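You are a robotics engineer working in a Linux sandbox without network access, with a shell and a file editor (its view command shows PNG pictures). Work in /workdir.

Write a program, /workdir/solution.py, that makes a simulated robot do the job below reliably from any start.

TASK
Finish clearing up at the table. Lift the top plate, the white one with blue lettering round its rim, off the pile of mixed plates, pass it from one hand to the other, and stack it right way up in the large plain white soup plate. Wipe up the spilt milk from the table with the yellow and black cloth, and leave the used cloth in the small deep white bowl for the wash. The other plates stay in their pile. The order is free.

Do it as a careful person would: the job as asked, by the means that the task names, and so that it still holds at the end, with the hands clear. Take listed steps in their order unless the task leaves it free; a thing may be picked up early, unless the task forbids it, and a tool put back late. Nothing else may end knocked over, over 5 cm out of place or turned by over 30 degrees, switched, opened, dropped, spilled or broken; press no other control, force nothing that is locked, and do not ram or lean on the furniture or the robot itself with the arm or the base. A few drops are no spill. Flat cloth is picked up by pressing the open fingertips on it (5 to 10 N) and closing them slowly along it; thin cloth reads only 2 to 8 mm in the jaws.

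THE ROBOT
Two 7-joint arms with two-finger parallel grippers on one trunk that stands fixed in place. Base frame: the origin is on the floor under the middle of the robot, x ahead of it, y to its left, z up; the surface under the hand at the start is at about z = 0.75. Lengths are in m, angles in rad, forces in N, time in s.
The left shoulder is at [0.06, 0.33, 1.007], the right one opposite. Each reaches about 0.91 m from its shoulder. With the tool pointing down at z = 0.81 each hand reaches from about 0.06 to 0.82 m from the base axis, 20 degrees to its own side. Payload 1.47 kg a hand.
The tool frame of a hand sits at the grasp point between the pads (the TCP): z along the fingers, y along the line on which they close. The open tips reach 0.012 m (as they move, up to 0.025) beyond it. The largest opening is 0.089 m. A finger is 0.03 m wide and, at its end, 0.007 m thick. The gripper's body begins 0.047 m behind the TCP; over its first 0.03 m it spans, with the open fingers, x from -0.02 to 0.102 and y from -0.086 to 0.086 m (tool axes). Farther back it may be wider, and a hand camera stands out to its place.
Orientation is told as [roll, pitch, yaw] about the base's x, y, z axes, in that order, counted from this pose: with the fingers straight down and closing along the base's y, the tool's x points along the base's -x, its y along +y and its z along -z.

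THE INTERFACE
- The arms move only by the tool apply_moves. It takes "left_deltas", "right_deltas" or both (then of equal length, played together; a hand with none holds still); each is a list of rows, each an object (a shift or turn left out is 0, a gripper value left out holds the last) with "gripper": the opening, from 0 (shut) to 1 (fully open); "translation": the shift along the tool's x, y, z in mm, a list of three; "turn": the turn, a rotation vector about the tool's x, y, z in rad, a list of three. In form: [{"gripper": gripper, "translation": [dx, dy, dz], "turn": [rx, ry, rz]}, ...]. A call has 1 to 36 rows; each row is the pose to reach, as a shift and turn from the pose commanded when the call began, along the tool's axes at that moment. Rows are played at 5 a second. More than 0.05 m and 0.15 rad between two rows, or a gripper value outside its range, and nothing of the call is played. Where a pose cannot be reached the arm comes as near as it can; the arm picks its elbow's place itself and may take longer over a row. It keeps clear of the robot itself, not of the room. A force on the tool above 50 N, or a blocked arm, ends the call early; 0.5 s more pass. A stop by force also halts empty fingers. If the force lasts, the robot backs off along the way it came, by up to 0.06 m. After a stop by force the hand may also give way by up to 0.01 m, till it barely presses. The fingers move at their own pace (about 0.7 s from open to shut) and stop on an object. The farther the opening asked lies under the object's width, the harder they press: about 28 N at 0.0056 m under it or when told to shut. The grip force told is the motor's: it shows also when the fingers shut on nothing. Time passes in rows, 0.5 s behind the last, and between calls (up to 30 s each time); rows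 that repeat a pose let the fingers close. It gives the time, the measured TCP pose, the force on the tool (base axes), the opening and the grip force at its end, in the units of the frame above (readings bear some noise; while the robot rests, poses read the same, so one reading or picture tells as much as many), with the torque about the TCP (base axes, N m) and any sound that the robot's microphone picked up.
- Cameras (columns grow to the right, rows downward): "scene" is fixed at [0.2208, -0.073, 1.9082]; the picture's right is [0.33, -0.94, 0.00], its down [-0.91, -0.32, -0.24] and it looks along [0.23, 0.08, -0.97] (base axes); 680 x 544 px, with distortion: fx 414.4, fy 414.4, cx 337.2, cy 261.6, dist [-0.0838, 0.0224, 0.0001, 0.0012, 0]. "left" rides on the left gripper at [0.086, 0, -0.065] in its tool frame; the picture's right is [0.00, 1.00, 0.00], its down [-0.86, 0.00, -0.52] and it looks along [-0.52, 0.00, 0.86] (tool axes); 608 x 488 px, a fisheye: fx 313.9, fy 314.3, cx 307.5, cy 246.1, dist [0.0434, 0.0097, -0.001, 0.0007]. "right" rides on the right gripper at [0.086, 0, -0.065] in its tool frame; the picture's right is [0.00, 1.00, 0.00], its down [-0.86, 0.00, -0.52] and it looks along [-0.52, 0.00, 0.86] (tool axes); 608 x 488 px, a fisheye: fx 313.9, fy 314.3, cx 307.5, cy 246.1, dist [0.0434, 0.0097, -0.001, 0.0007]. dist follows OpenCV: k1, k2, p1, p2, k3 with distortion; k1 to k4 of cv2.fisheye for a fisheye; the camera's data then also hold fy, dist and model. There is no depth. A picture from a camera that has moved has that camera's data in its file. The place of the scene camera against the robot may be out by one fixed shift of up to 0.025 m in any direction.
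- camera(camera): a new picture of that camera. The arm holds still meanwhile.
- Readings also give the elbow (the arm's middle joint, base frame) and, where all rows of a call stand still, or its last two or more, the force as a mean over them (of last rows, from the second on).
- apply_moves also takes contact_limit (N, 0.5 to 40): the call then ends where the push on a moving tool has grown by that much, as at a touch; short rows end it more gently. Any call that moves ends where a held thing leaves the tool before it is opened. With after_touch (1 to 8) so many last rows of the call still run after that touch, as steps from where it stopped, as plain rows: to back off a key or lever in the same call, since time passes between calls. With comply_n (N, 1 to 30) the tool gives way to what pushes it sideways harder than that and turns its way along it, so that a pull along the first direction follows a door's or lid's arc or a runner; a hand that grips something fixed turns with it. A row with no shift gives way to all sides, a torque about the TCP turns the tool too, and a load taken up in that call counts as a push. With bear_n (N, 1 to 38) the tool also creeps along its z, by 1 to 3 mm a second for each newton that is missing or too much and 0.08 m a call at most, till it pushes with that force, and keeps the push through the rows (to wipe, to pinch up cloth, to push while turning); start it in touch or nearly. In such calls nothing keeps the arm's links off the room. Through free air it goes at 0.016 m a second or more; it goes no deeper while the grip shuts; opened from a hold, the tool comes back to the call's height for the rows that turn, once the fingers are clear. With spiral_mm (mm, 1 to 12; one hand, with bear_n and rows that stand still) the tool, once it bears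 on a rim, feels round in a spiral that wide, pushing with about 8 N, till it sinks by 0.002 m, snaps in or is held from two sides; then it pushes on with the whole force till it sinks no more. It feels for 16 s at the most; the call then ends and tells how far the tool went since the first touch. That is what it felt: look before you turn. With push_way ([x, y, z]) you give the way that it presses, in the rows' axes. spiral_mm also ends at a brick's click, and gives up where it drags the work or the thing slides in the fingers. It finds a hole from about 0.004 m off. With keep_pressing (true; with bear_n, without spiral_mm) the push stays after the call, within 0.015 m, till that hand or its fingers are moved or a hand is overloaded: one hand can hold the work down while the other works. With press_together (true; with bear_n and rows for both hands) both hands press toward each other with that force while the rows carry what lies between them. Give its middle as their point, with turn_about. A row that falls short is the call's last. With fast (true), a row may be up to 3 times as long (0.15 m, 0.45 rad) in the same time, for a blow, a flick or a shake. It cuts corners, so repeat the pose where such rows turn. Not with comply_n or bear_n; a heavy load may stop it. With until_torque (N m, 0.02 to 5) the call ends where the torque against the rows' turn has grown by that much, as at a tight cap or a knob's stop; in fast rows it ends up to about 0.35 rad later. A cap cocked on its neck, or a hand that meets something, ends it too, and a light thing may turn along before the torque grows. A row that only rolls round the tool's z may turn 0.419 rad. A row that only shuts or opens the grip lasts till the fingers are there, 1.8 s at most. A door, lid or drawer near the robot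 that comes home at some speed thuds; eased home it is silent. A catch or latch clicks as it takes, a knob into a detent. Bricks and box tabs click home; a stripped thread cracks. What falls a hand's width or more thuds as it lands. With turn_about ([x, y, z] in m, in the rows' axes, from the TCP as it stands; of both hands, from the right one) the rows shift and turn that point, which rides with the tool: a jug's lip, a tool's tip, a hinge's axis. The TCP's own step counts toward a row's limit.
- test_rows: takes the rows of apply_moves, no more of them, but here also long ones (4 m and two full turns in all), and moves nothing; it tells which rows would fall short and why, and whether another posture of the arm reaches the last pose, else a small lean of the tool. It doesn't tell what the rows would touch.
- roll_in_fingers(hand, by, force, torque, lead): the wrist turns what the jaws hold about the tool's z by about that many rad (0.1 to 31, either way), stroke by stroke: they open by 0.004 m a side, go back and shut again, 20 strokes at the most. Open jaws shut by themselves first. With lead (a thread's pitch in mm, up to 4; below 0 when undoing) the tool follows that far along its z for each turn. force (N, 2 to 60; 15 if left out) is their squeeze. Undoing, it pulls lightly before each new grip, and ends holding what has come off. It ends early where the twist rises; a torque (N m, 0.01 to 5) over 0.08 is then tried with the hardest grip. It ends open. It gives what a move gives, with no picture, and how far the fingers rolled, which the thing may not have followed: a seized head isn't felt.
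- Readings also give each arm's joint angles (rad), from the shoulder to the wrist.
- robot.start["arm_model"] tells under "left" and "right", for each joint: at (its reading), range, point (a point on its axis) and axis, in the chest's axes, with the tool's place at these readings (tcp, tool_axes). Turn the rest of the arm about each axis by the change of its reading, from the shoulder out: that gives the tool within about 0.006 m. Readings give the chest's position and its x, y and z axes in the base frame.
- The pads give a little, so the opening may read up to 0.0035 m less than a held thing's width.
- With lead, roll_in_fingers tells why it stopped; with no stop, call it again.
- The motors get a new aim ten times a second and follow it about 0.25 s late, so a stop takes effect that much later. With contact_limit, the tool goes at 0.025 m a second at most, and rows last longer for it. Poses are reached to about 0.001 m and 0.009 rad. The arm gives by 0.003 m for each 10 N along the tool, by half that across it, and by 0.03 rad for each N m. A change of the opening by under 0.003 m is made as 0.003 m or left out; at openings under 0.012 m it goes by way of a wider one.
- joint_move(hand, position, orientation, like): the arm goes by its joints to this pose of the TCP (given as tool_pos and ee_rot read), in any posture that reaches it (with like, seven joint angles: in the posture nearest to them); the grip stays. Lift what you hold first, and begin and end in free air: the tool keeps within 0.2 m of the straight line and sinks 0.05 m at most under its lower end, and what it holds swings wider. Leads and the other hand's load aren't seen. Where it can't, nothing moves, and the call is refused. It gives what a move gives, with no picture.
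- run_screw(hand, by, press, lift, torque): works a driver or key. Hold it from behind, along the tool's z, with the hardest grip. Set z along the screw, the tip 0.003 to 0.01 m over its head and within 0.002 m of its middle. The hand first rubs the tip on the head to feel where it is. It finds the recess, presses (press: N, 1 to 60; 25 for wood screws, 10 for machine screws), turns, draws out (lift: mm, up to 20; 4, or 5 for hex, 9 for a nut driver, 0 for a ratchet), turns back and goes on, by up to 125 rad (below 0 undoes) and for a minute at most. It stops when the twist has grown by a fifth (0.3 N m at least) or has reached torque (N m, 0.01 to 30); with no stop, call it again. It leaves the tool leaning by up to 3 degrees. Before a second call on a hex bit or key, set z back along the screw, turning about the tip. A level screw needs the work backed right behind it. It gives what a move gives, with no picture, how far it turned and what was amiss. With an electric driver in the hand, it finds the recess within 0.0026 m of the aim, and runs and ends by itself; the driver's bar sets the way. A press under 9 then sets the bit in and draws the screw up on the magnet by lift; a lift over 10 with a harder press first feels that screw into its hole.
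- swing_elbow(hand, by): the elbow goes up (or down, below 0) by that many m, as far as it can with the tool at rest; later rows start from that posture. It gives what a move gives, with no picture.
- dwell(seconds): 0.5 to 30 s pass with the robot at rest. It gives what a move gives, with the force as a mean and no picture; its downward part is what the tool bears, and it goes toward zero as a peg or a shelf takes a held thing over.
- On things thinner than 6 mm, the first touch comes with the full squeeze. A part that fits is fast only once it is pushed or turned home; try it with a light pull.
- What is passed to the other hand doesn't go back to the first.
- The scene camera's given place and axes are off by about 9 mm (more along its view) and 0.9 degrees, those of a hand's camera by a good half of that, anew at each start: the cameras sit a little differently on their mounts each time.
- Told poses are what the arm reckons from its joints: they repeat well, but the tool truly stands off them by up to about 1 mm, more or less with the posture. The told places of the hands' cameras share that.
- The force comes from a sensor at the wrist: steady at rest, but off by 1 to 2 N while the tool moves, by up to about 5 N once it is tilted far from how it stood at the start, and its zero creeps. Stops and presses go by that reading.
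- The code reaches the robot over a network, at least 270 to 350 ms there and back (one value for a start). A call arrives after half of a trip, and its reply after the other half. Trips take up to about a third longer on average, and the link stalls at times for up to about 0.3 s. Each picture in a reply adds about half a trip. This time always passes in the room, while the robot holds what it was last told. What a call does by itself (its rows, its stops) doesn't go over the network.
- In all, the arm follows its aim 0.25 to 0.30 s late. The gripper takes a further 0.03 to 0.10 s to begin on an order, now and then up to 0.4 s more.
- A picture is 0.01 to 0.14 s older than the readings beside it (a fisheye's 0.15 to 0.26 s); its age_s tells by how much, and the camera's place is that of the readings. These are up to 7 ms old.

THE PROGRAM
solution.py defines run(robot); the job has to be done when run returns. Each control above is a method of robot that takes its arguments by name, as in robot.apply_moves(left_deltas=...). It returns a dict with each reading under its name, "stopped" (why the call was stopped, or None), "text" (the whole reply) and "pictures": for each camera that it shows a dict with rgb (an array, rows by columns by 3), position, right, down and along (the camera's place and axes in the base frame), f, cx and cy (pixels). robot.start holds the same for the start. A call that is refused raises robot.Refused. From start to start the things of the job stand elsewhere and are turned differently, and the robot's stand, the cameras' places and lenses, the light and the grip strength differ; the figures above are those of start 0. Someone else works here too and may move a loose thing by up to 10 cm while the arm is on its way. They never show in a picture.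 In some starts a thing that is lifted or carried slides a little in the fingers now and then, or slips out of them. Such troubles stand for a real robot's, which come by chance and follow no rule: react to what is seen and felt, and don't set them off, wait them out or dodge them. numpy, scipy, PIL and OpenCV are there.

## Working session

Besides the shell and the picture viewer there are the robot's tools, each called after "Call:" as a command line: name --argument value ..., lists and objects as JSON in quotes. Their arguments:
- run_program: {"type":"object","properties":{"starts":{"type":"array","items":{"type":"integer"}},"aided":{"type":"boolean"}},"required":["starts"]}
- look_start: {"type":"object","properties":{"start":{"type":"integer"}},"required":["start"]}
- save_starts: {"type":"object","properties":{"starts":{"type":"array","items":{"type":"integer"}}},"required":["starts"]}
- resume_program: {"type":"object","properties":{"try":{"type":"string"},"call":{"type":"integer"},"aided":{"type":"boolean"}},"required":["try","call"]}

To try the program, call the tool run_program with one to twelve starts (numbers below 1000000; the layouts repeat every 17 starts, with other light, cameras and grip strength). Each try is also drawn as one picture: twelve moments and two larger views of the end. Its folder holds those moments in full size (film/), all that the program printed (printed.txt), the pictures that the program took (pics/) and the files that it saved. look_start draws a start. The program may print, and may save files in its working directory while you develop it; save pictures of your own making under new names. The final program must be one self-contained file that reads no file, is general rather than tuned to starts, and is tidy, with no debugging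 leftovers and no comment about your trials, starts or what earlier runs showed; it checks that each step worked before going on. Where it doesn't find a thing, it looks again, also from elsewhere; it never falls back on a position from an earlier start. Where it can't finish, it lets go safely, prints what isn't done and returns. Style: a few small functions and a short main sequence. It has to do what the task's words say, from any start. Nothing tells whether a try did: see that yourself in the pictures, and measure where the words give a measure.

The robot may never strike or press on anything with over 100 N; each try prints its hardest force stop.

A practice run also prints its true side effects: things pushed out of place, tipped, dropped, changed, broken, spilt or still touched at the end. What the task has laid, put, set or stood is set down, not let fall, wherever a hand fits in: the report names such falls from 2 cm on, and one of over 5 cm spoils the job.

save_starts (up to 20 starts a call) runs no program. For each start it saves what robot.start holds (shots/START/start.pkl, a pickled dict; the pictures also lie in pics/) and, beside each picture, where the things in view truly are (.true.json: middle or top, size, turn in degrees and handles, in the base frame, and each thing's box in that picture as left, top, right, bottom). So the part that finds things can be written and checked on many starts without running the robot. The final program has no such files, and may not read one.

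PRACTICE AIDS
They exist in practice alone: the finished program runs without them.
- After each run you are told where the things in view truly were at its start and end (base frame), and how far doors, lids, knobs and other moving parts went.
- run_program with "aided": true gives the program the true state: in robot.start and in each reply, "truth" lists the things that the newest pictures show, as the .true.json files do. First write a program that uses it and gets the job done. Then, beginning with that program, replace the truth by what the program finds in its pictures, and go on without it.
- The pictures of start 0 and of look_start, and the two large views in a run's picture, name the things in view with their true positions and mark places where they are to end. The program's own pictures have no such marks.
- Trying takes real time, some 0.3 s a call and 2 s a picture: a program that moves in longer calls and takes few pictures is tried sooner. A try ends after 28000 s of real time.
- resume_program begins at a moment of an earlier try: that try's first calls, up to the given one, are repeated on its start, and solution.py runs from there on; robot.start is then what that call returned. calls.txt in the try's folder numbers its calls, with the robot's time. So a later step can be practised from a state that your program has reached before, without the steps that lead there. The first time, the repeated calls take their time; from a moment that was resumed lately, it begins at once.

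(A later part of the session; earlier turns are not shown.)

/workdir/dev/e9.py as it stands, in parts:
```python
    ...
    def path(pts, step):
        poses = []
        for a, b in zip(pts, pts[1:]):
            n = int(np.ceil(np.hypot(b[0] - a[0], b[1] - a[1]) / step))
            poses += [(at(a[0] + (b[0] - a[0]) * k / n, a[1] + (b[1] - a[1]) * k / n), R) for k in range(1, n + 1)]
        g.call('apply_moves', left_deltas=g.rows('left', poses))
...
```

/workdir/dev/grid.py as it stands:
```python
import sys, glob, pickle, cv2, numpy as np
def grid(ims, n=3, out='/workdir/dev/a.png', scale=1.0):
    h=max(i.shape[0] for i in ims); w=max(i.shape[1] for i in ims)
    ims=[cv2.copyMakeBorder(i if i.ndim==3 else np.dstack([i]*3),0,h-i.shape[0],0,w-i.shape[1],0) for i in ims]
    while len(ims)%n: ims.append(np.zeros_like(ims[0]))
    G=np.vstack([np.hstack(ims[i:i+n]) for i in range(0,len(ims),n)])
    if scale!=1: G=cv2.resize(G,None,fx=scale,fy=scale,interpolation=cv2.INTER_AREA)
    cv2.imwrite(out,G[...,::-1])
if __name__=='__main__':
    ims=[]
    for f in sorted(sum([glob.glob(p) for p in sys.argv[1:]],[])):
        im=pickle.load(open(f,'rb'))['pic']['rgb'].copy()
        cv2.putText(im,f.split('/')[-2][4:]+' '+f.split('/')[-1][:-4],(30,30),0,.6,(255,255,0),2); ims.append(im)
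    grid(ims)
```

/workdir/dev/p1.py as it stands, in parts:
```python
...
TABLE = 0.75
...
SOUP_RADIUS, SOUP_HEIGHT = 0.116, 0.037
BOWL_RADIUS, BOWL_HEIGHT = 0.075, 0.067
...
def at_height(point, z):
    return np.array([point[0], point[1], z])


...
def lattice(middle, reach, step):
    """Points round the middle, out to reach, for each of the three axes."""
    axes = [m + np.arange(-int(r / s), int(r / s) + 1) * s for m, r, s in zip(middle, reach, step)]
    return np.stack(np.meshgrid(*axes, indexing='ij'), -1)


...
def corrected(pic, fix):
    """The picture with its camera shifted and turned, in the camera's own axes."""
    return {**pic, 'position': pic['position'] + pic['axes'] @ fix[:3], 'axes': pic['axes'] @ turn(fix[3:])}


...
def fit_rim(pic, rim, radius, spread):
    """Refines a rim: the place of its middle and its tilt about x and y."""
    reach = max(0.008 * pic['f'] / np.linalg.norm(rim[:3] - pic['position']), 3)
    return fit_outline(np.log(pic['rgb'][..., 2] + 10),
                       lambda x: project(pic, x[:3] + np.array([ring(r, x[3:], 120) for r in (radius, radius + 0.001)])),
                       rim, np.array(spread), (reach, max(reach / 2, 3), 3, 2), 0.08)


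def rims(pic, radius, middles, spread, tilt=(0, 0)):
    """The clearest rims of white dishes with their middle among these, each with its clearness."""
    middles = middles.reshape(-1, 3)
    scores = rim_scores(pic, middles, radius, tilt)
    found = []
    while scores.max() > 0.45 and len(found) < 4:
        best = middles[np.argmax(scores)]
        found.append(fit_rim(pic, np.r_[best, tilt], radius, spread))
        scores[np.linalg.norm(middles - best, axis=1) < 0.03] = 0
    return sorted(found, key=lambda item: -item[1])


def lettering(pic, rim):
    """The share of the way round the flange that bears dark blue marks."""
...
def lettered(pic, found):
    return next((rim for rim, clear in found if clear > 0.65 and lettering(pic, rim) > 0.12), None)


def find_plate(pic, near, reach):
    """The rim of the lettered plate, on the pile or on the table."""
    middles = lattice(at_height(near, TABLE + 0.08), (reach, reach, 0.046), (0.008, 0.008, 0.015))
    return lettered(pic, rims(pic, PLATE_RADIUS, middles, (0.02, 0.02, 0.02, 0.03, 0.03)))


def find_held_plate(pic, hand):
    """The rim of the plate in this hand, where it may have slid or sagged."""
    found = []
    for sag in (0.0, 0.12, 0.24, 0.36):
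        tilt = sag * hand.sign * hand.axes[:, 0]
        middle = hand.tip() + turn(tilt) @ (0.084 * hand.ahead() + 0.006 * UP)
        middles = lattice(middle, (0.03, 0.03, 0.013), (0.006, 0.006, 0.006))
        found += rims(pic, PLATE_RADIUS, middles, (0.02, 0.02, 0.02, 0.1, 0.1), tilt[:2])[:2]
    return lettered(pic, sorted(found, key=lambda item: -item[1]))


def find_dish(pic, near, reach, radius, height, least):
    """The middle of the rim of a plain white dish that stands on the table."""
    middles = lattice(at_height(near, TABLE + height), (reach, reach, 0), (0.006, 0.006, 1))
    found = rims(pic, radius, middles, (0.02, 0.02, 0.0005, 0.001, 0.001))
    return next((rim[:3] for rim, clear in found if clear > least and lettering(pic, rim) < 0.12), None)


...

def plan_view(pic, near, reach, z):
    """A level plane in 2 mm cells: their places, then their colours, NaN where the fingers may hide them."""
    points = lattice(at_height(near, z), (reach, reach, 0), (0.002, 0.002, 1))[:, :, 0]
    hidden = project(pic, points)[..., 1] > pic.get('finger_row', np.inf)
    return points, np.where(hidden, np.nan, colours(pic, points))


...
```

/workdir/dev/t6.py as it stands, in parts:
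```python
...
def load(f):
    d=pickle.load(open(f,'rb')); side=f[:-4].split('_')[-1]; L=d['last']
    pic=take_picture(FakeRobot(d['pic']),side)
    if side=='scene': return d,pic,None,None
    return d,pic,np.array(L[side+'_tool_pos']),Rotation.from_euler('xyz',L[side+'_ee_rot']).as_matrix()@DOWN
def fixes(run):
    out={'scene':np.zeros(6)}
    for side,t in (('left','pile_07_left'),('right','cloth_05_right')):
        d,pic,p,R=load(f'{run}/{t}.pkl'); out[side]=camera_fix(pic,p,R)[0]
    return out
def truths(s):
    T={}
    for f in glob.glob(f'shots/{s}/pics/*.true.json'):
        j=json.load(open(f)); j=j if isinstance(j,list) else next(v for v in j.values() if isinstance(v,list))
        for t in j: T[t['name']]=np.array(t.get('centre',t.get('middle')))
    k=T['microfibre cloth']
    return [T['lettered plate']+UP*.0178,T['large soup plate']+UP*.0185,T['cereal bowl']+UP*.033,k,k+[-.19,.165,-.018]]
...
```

View /workdir/start0/pics/000_scene.png

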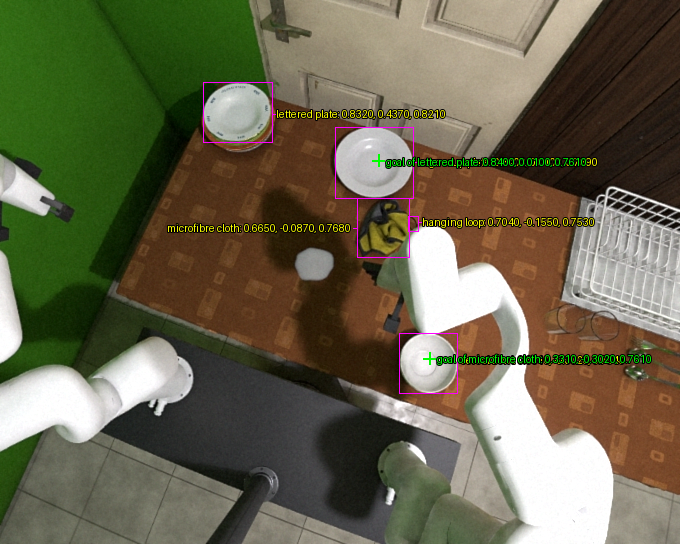

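```bash
cd /workdir && python dev/grid.py 'runs/007_start1/*.pkl' && python -c "
import cv2
im=cv2.imread('dev/a.png'); print(im.shape)
import glob,pickle,numpy as np,sys
sys.path.insert(0,'dev')
from grid import grid
ims=[]
for f in sorted(glob.glob('runs/007_start1/*.pkl'),key=lambda f:f.split('_')[-2]):
    im=pickle.load(open(f,'rb'))['pic']['rgb'].copy()
    cv2.putText(im,f.split('/')[-1][:-4],(30,50),0,1.3,(255,255,0),3); ims.append(im)
grid(ims,6,scale=0.48)
"; cat runs/007_start1/calls.txt | head -20; ls runs/007_start1
```

```text
(4352, 2040, 3)
1 2.3 s apply_moves
2 5.0 s apply_moves
3 8.4 s joint_move
4 8.7 s camera
5 11.3 s joint_move
6 11.7 s camera
7 15.4 s apply_moves
8 15.7 s camera
9 19.5 s apply_moves
10 19.9 s camera
11 22.6 s apply_moves
12 23.0 s camera
13 23.5 s camera
14 26.7 s apply_moves
15 28.6 s apply_moves
16 31.2 s joint_move
17 33.5 s joint_move
18 33.9 s camera
19 35.9 s apply_moves
20 36.2 s camera
calls.txt
cloth_04_right.pkl
cloth_05_right.pkl
done_22_left.pkl
done_23_right.pkl
down_20_right.pkl
down_21_right.pkl
film
film.png
held_10_left.pkl
held_12_left.pkl
held_16_right.pkl
in_14_right.pkl
pass_11_right.pkl
pass_13_right.pkl
pass_15_left.pkl
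pics
pile_07_left.pkl
pile_08_left.pkl
pile_09_left.pkl
printed.txt
solution.py
soup_17_left.pkl
soup_18_right.pkl
soup_19_scene.pkl
survey_01_scene.pkl
survey_03_right.pkl
watch_02_left.pkl
watch_06_left.pkl
```

View /workdir/dev/a.png

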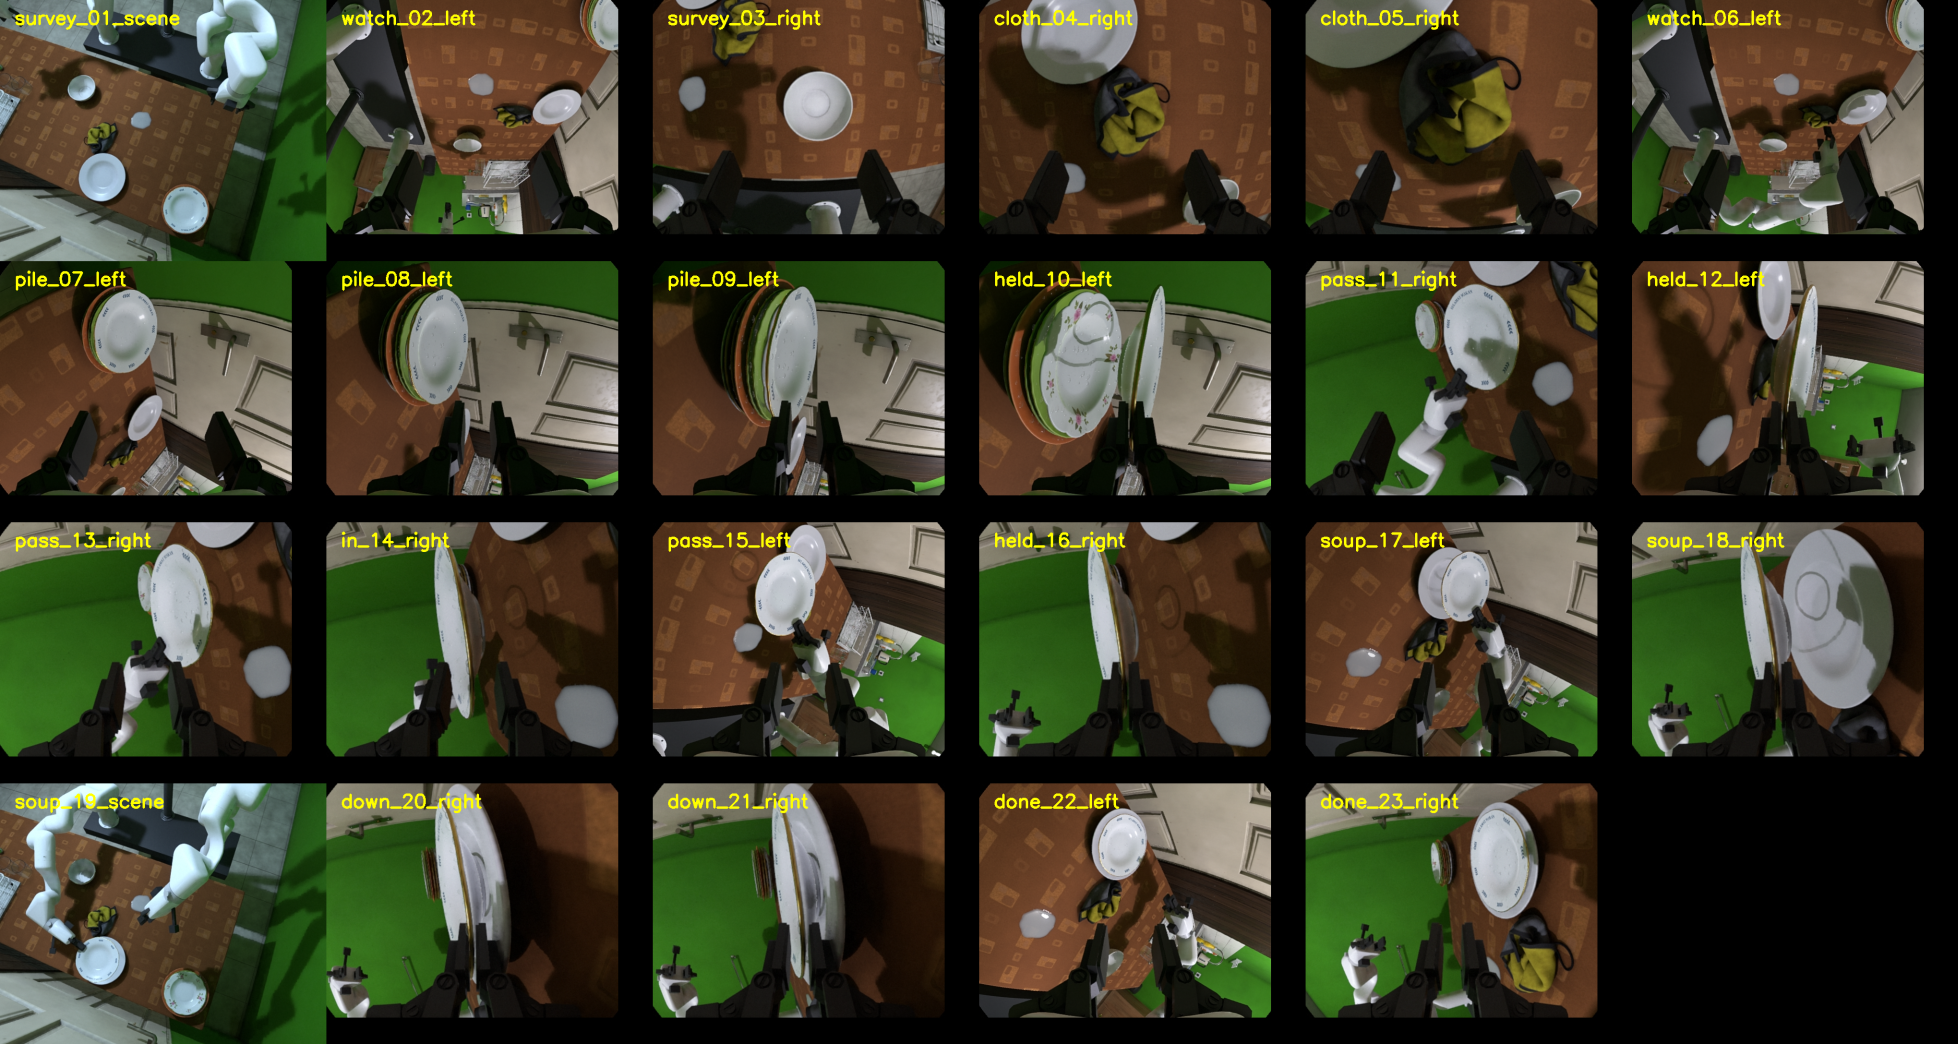

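```bash
cd /workdir && for r in 002_start0 003_start0 005_start0; do echo $r; ls runs/$r | head -40 | tr '\n' ' '; grep -c 'bear_n' runs/$r/solution.py; done
```

```text
002_start0
calls.txt film film.png pics printed.txt s_01_scene.pkl s_02_left.pkl s_03_left.pkl s_04_left.pkl s_05_left.pkl s_06_scene.pkl s_07_right.pkl s_08_right.pkl solution.py 0
003_start0
calls.txt film film.png pics printed.txt s_01_left.pkl s_02_left.pkl s_03_left.pkl s_04_left.pkl s_05_left.pkl s_06_left.pkl s_07_left.pkl s_08_left.pkl s_09_left.pkl s_10_left.pkl s_11_left.pkl s_12_left.pkl s_13_scene.pkl solution.py 0
005_start0
calls.txt film film.png pics printed.txt s_01_right.pkl s_02_right.pkl s_03_right.pkl s_04_right.pkl s_05_right.pkl s_06_left.pkl s_07_left.pkl s_08_left.pkl s_09_right.pkl s_10_left.pkl s_11_right.pkl s_12_left.pkl s_13_left.pkl s_14_scene.pkl s_15_right.pkl s_16_left.pkl s_17_right.pkl s_18_left.pkl s_19_scene.pkl s_20_right.pkl solution.py 2
```

```bash
cd /workdir && cat > dev/gridn.py <<'EOF'
import sys,glob,pickle,cv2
sys.path.insert(0,'/workdir/dev')
from grid import grid
n=int(sys.argv[1]); sc=float(sys.argv[2]); ims=[]
for f in sum([sorted(glob.glob(p)) for p in sys.argv[3:]],[]):
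    im=pickle.load(open(f,'rb'))['pic']['rgb'].copy() if f.endswith('pkl') else cv2.imread(f)[...,::-1].copy()
    d=f.split('/')
    cv2.putText(im,d[1][4:]+' '+d[-1][:-4],(20,40),0,0.55/sc,(255,255,0),2); ims.append(im)
grid(ims,n,scale=sc); print(len(ims))
EOF
python dev/gridn.py 4 0.7 'runs/005_start0/s_0[6789]*.pkl' 'runs/005_start0/s_1[0235678]*.pkl' 'runs/005_start0/s_20*.pkl'
```

```text
12
```

View /workdir/dev/a.png

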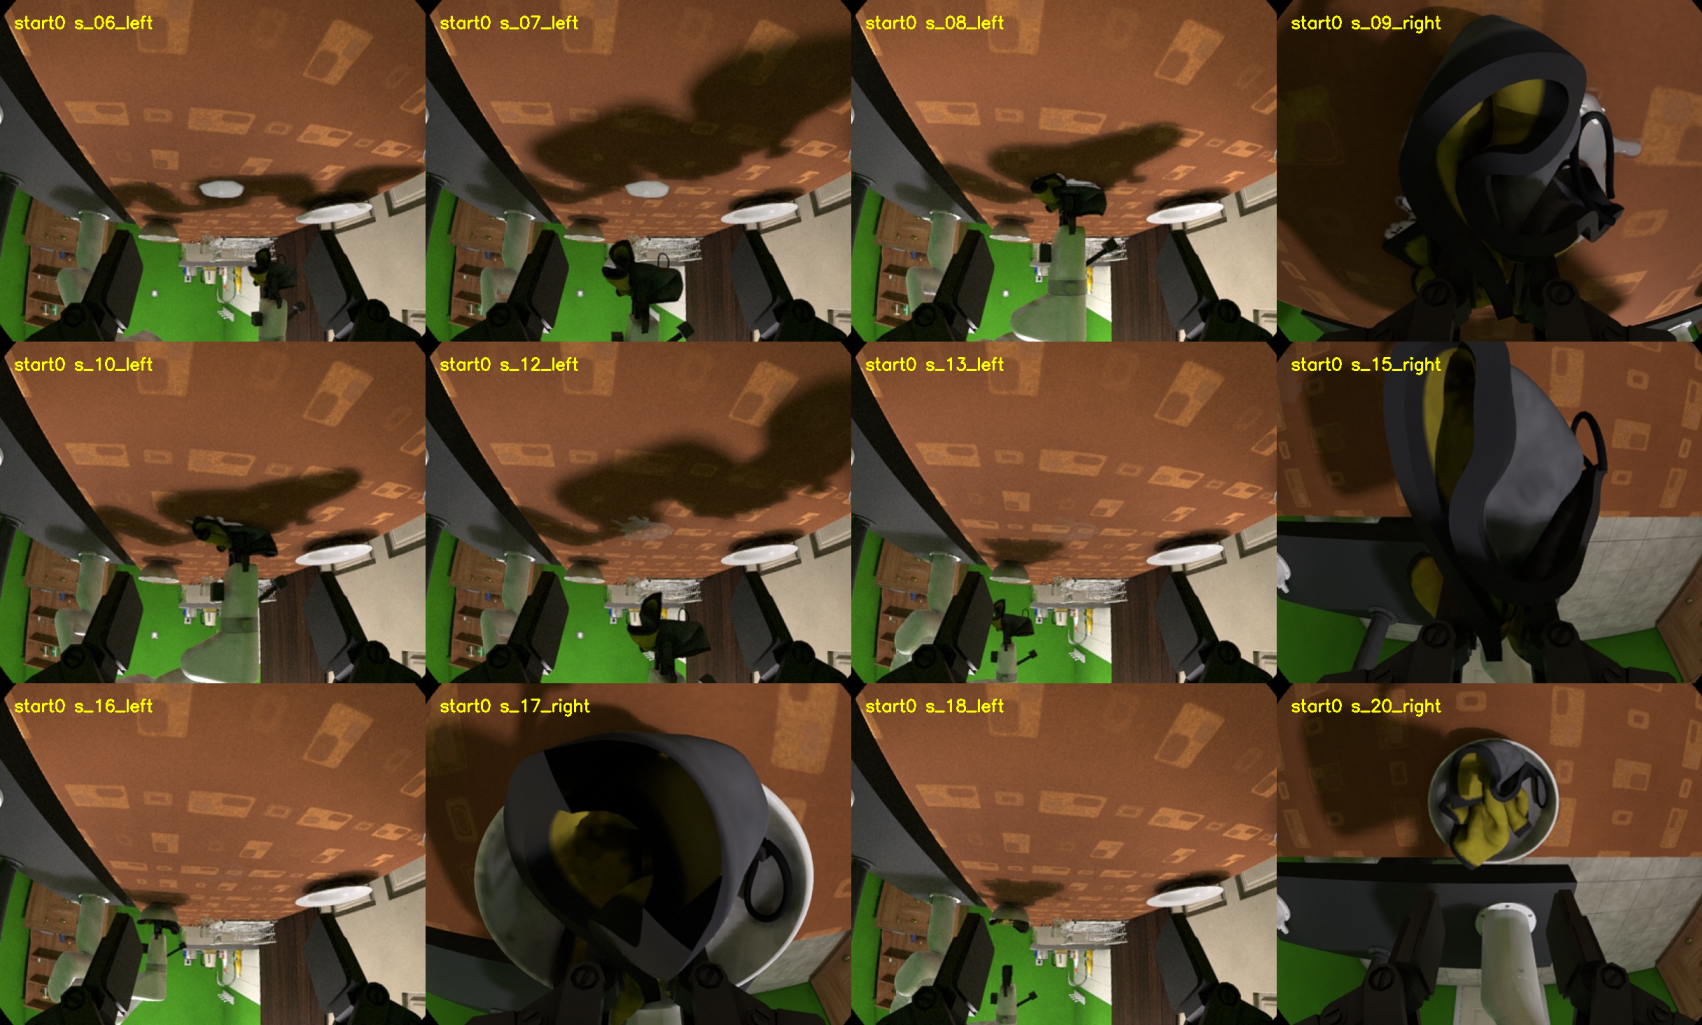

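```bash
cd /workdir && python - <<'EOF'
s=open('dev/p1.py').read()
s=s.replace('''    while scores.max() > 0.45 and len(found) < 4:
        best = middles[np.argmax(scores)]
        found.append(fit_rim(pic, np.r_[best, tilt], radius, spread))
        scores[np.linalg.norm(middles - best, axis=1) < 0.03] = 0
    return sorted(found, key=lambda item: -item[1])
''','''    while scores.max() > 0.3 and len(found) < count:
        best = middles[np.argmax(scores)]
        found.append(fit_rim(pic, np.r_[best, tilt], radius, spread))
        scores[np.linalg.norm(middles - best, axis=1) < 0.03] = 0
    return found


def best_of(rated, least):
    rating, best = max(rated, key=lambda item: item[0], default=(0, None))
    return best if rating > least else None
''')
s=s.replace("def rims(pic, radius, middles, spread, tilt=(0, 0)):","def rims(pic, radius, middles, spread, count, tilt=(0, 0)):")
s=s.replace('''    return next((rim for rim, clear in found if clear > 0.65 and lettering(pic, rim) > 0.12), None)
''','''    return best_of([(clear * min(lettering(pic, rim) / 0.2, 1), rim) for rim, clear in found], 0.62)
''')
s=s.replace("(0.02, 0.02, 0.02, 0.03, 0.03)))","(0.02, 0.02, 0.02, 0.03, 0.03), 10))")
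s=s.replace("(0.02, 0.02, 0.02, 0.1, 0.1), tilt[:2])[:2]\n    return lettered(pic, sorted(found, key=lambda item: -item[1]))","(0.02, 0.02, 0.02, 0.1, 0.1), 3, tilt[:2])\n    return lettered(pic, found)")
a=s.index("def find_dish("); b=s.index("def plan_view(")
s=s[:a]+'''def standing_rims(pic, near, reach, radius, height):
    middles = lattice(at_height(near, TABLE + height), (reach, reach, 0), (0.006, 0.006, 1))
    return rims(pic, radius, middles, (0.02, 0.02, 0.0005, 0.001, 0.001), 4)


def find_soup_plate(pic, near, reach, least=0.7, letters=2.0):
    """The middle of the soup plate's rim. Blue marks count against a rim, by the given weight."""
    found = standing_rims(pic, near, reach, SOUP_RADIUS, SOUP_HEIGHT)
    return best_of([(clear - letters * lettering(pic, rim), rim[:3]) for rim, clear in found], least)


def find_bowl(pic, near, reach, least=0.75):
    """The middle of the bowl's rim."""
    return best_of([(clear, rim[:3]) for rim, clear in standing_rims(pic, near, reach, BOWL_RADIUS, BOWL_HEIGHT)], least)


'''+s[b:]
open('dev/p1.py','w').write(s)
EOF
python dev/t6.py
cat > dev/t8.py <<'EOF'
import sys; sys.path.insert(0,'dev')
from t6 import *
np.set_printoptions(precision=1)
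for run in sorted(glob.glob('runs/00[67]*')):
    fx=fixes(run); T=truths(int(run.split('start')[1])); o=''
    for t in ('pile_07_left','pile_08_left','pile_09_left'):
        d,pic,p,R=load(f'{run}/{t}.pkl'); pic=corrected(pic,fx['left'])
        x=find_plate(pic,T[0]+[.003,.002,0],0.03)
        o+='%-42s'%('-' if x is None else str((x[:3]-T[0])*1000)+str(np.degrees(x[3:]))+'%.2f'%lettering(pic,x))
    print('%-8s'%run[9:],o)
EOF
python dev/t8.py
```

```text
start0   survey_01_scene  [-40.   4.  28.] [-29.  13.  -0.] [-29.  10.   0.] [-41.  13.   7.] [-11.   7.   0.] 1.2
start0   watch_02_left    [ 3. -1. -6.]    [-5.  3.  0.]    [ 1. -2.  0.]    [-7.  8.  7.]    [15. -7.  0.]    1.1
start0   survey_03_right  -                -                [0. 1. 1.]       [-16.  -1.   7.] [17. -6.  0.]    1.2
start0   cloth_04_right   -                -                -                [2. 2. 7.]       -                1.2
start0   pile_07_left     [-5.  3. -1.]    [-4.  7.  0.]    -                -                -                1.0
start1   survey_01_scene  [-22.  -2.  27.] [-18.  -2.  -0.] [-17.  -9.   0.] [-22.   5.   7.] [ -5. -14.   0.] 1.2
start1   watch_02_left    -                [-3.  4.  0.]    [-0.  7.  0.]    [-3. 13.  7.]    [18. -4.  0.]    1.1
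start1   survey_03_right  -                -                [0. 0. 2.]       [-15.   0.   7.] [16. -7.  0.]    1.2
start1   cloth_04_right   -                -                -                [4. 3. 7.]       -                1.2
start1   pile_07_left     [1. 1. 1.]       [-1.  5.  0.]    -                -                -                1.0
start11  survey_01_scene  [-8.  2.  8.]    [-0.  3. -0.]    [ 3. -7.  0.]    [-6.  4.  7.]    [17. -9.  0.]    1.2
start11  watch_02_left    [-7.  2.  4.]    [-10.   8.  -0.] [-4.  9.  0.]    [-8. 13.  7.]    [13. -4.  0.]    1.1
start11  survey_03_right  -                -                -                [-16.   3.   7.] [19. -6.  0.]    1.2
start11  cloth_04_right   -                -                -                [7. 2. 7.]       -                1.3
start11  pile_07_left     [ 1.  1. -1.]    [-5. 13. -0.]    -                -                -                1.0
start13  survey_01_scene  [-14. -13.   7.] [ -8. -16.  -0.] [-10. -27.   0.] [ -9. -13.   7.] [  5. -29.   0.] 1.2
start13  watch_02_left    [ 12.  -8. -16.] [-11.  11.  -0.] [-5. 12.  0.]    [-9. 20.  7.]    [13. -1.  0.]    1.1
start13  survey_03_right  -                -                [2. 2. 1.]       [-36.   6.   7.] [19. -4.  0.]    1.3
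start13  cloth_04_right   -                -                -                [1. 4. 7.]       -                1.2
start13  pile_07_left     [0. 3. 0.]       [-2. 13. -0.]    [ 7. 13.  0.]    -                -                1.0
start14  survey_01_scene  [ -6. -19.  18.] [ -4. -22.  -0.] [ -8. -19.   0.] [-12. -14.   7.] [  8. -29.   0.] 1.1
start14  watch_02_left    -                [-6. -5.  0.]    [-5. -8.  0.]    [-7. -1.  7.]    [ 10. -18.   0.] 1.1
start14  survey_03_right  -                -                [-0. -4.  1.]    [-36.   2.   7.] [ 12. -13.   0.] 1.3
start14  cloth_04_right   -                -                -                [-1. -1.  7.]    -                1.3
start14  pile_07_left     [-2. -0. -3.]    [-10.   7.  -0.] -                -                -                1.1
start2   survey_01_scene  [-12.  -3.  31.] -                [-26. -16.   0.] [-22. -12.   7.] [ -8. -23.   0.] 1.1
start2   watch_02_left    [-2.  3.  4.]    [-4.  9.  0.]    [ 3. 11.  0.]    [-2. 17.  7.]    [16. -5.  0.]    1.1
start2   survey_03_right  -                -                [0. 3. 1.]       [-20.   4.   7.] [13. -5.  0.]    1.2
start2   cloth_04_right   -                -                -                [-0.  4.  7.]    -                1.1
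start2   pile_07_left     [-2.  3. -2.]    [-2. 10.  0.]    -                -                -                1.0
start5   survey_01_scene  [ 5. -0. 13.]    [ 9.  3. -0.]    [10.  2.  0.]    [5. 7. 7.]       [22. -9.  0.]    1.1
start5   watch_02_left    [-2.  1.  2.]    [-1.  2.  0.]    [ 1. -3.  0.]    [1. 3. 7.]       [ 15. -13.   0.] 1.0
start5   survey_03_right  -                -                [ 3. -1.  1.]    [-15.   1.   7.] [ 16. -11.   0.] 1.2
start5   cloth_04_right   -                -                -                [ 3. -0.  7.]    -                1.1
start5   pile_07_left     [-0. -2. -0.]    [-2.  0.  0.]    -                -                -                1.1
start7   survey_01_scene  [-15.  25.  11.] [-10.  27.  -0.] [-7. 25.  0.]    [-24.  29.   7.] [ 8. 18.  0.]    1.0
start7   watch_02_left    -                [-9. 11. -0.]    [ 2. 14.  0.]    [-8. 15.  7.]    [15. -1.  0.]    1.2
start7   survey_03_right  -                -                [1. 1. 1.]       [-14.   1.   7.] [18. -6.  0.]    1.1
start7   cloth_04_right   -                -                -                [-0.  2.  7.]    -                1.1
start7   pile_07_left     [-4.  5. -2.]    [-2. 13.  0.]    -                -                -                1.0
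start9   survey_01_scene  [-15. -16.  19.] [-12. -20.  -0.] [-20. -33.   0.] [-16. -19.   7.] [ -2. -32.   0.] 0.9
start9   watch_02_left    [-0. -5. -3.]    [-3. -4.  0.]    [ -3. -13.   0.] [-3. -3.  7.]    [ 15. -15.   0.] 1.1
start9   survey_03_right  -                -                [ 3. -2.  1.]    [-19.   1.   7.] [ 16. -11.   0.] 1.1
start9   cloth_04_right   -                -                -                [1. 1. 7.]       -                1.1
start9   pile_07_left     [-2. -1. -2.]    [-8.  4. -0.]    -                -                -                0.9
start0   [-1.   1.   0.5][0.5 0.4]0.36             [-0.1  1.  -0.9][0.2 0.2]0.28             -                                         
start1   [0.6 0.6 1.3][ 0.7 -0.1]0.40              [ 1.2 -0.1 -0.2][ 0.2 -0.3]0.33           -                                         
start11  [-3.6  3.7 -1.9][-1.5 -2.6]0.35           [-0.1  0.9  0.5][ 0.6 -0.3]0.23           -                                         
start13  [-3.2  4.9 -1.8][-1.  -2.6]0.38           [ 0.7  1.5 -0.4][0.3 0.2]0.31             -                                         
start14  [-1.9 -0.2 -2.5][0.4 0.5]0.38             [-0.1  0.4 -3.3][0.4 0.1]0.37             -                                         
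start2   [0.3 1.6 1.1][0.3 0.1]0.33                [ 0.2 -0.1 -0.4][ 0.  -0.1]0.27           -                                         
start5   [-0.5 -2.2 -0.3][-0.1 -0. ]0.37           [-0.3 -2.7 -0.3][-0.1 -0.3]0.28           -                                         
start7   [-3.3  5.5 -2.3][-1.2 -2.4]0.33           [-0.   1.8 -0.8][0.3 0.3]0.28             [-16.2  13.5   1.1][-0.8 -1.5]0.18        
start9   [-2.4 -1.2 -1.7][0.3 0.5]0.37             [-1.2 -1.3 -2.5][0.2 0.3]0.33             -                                         
```

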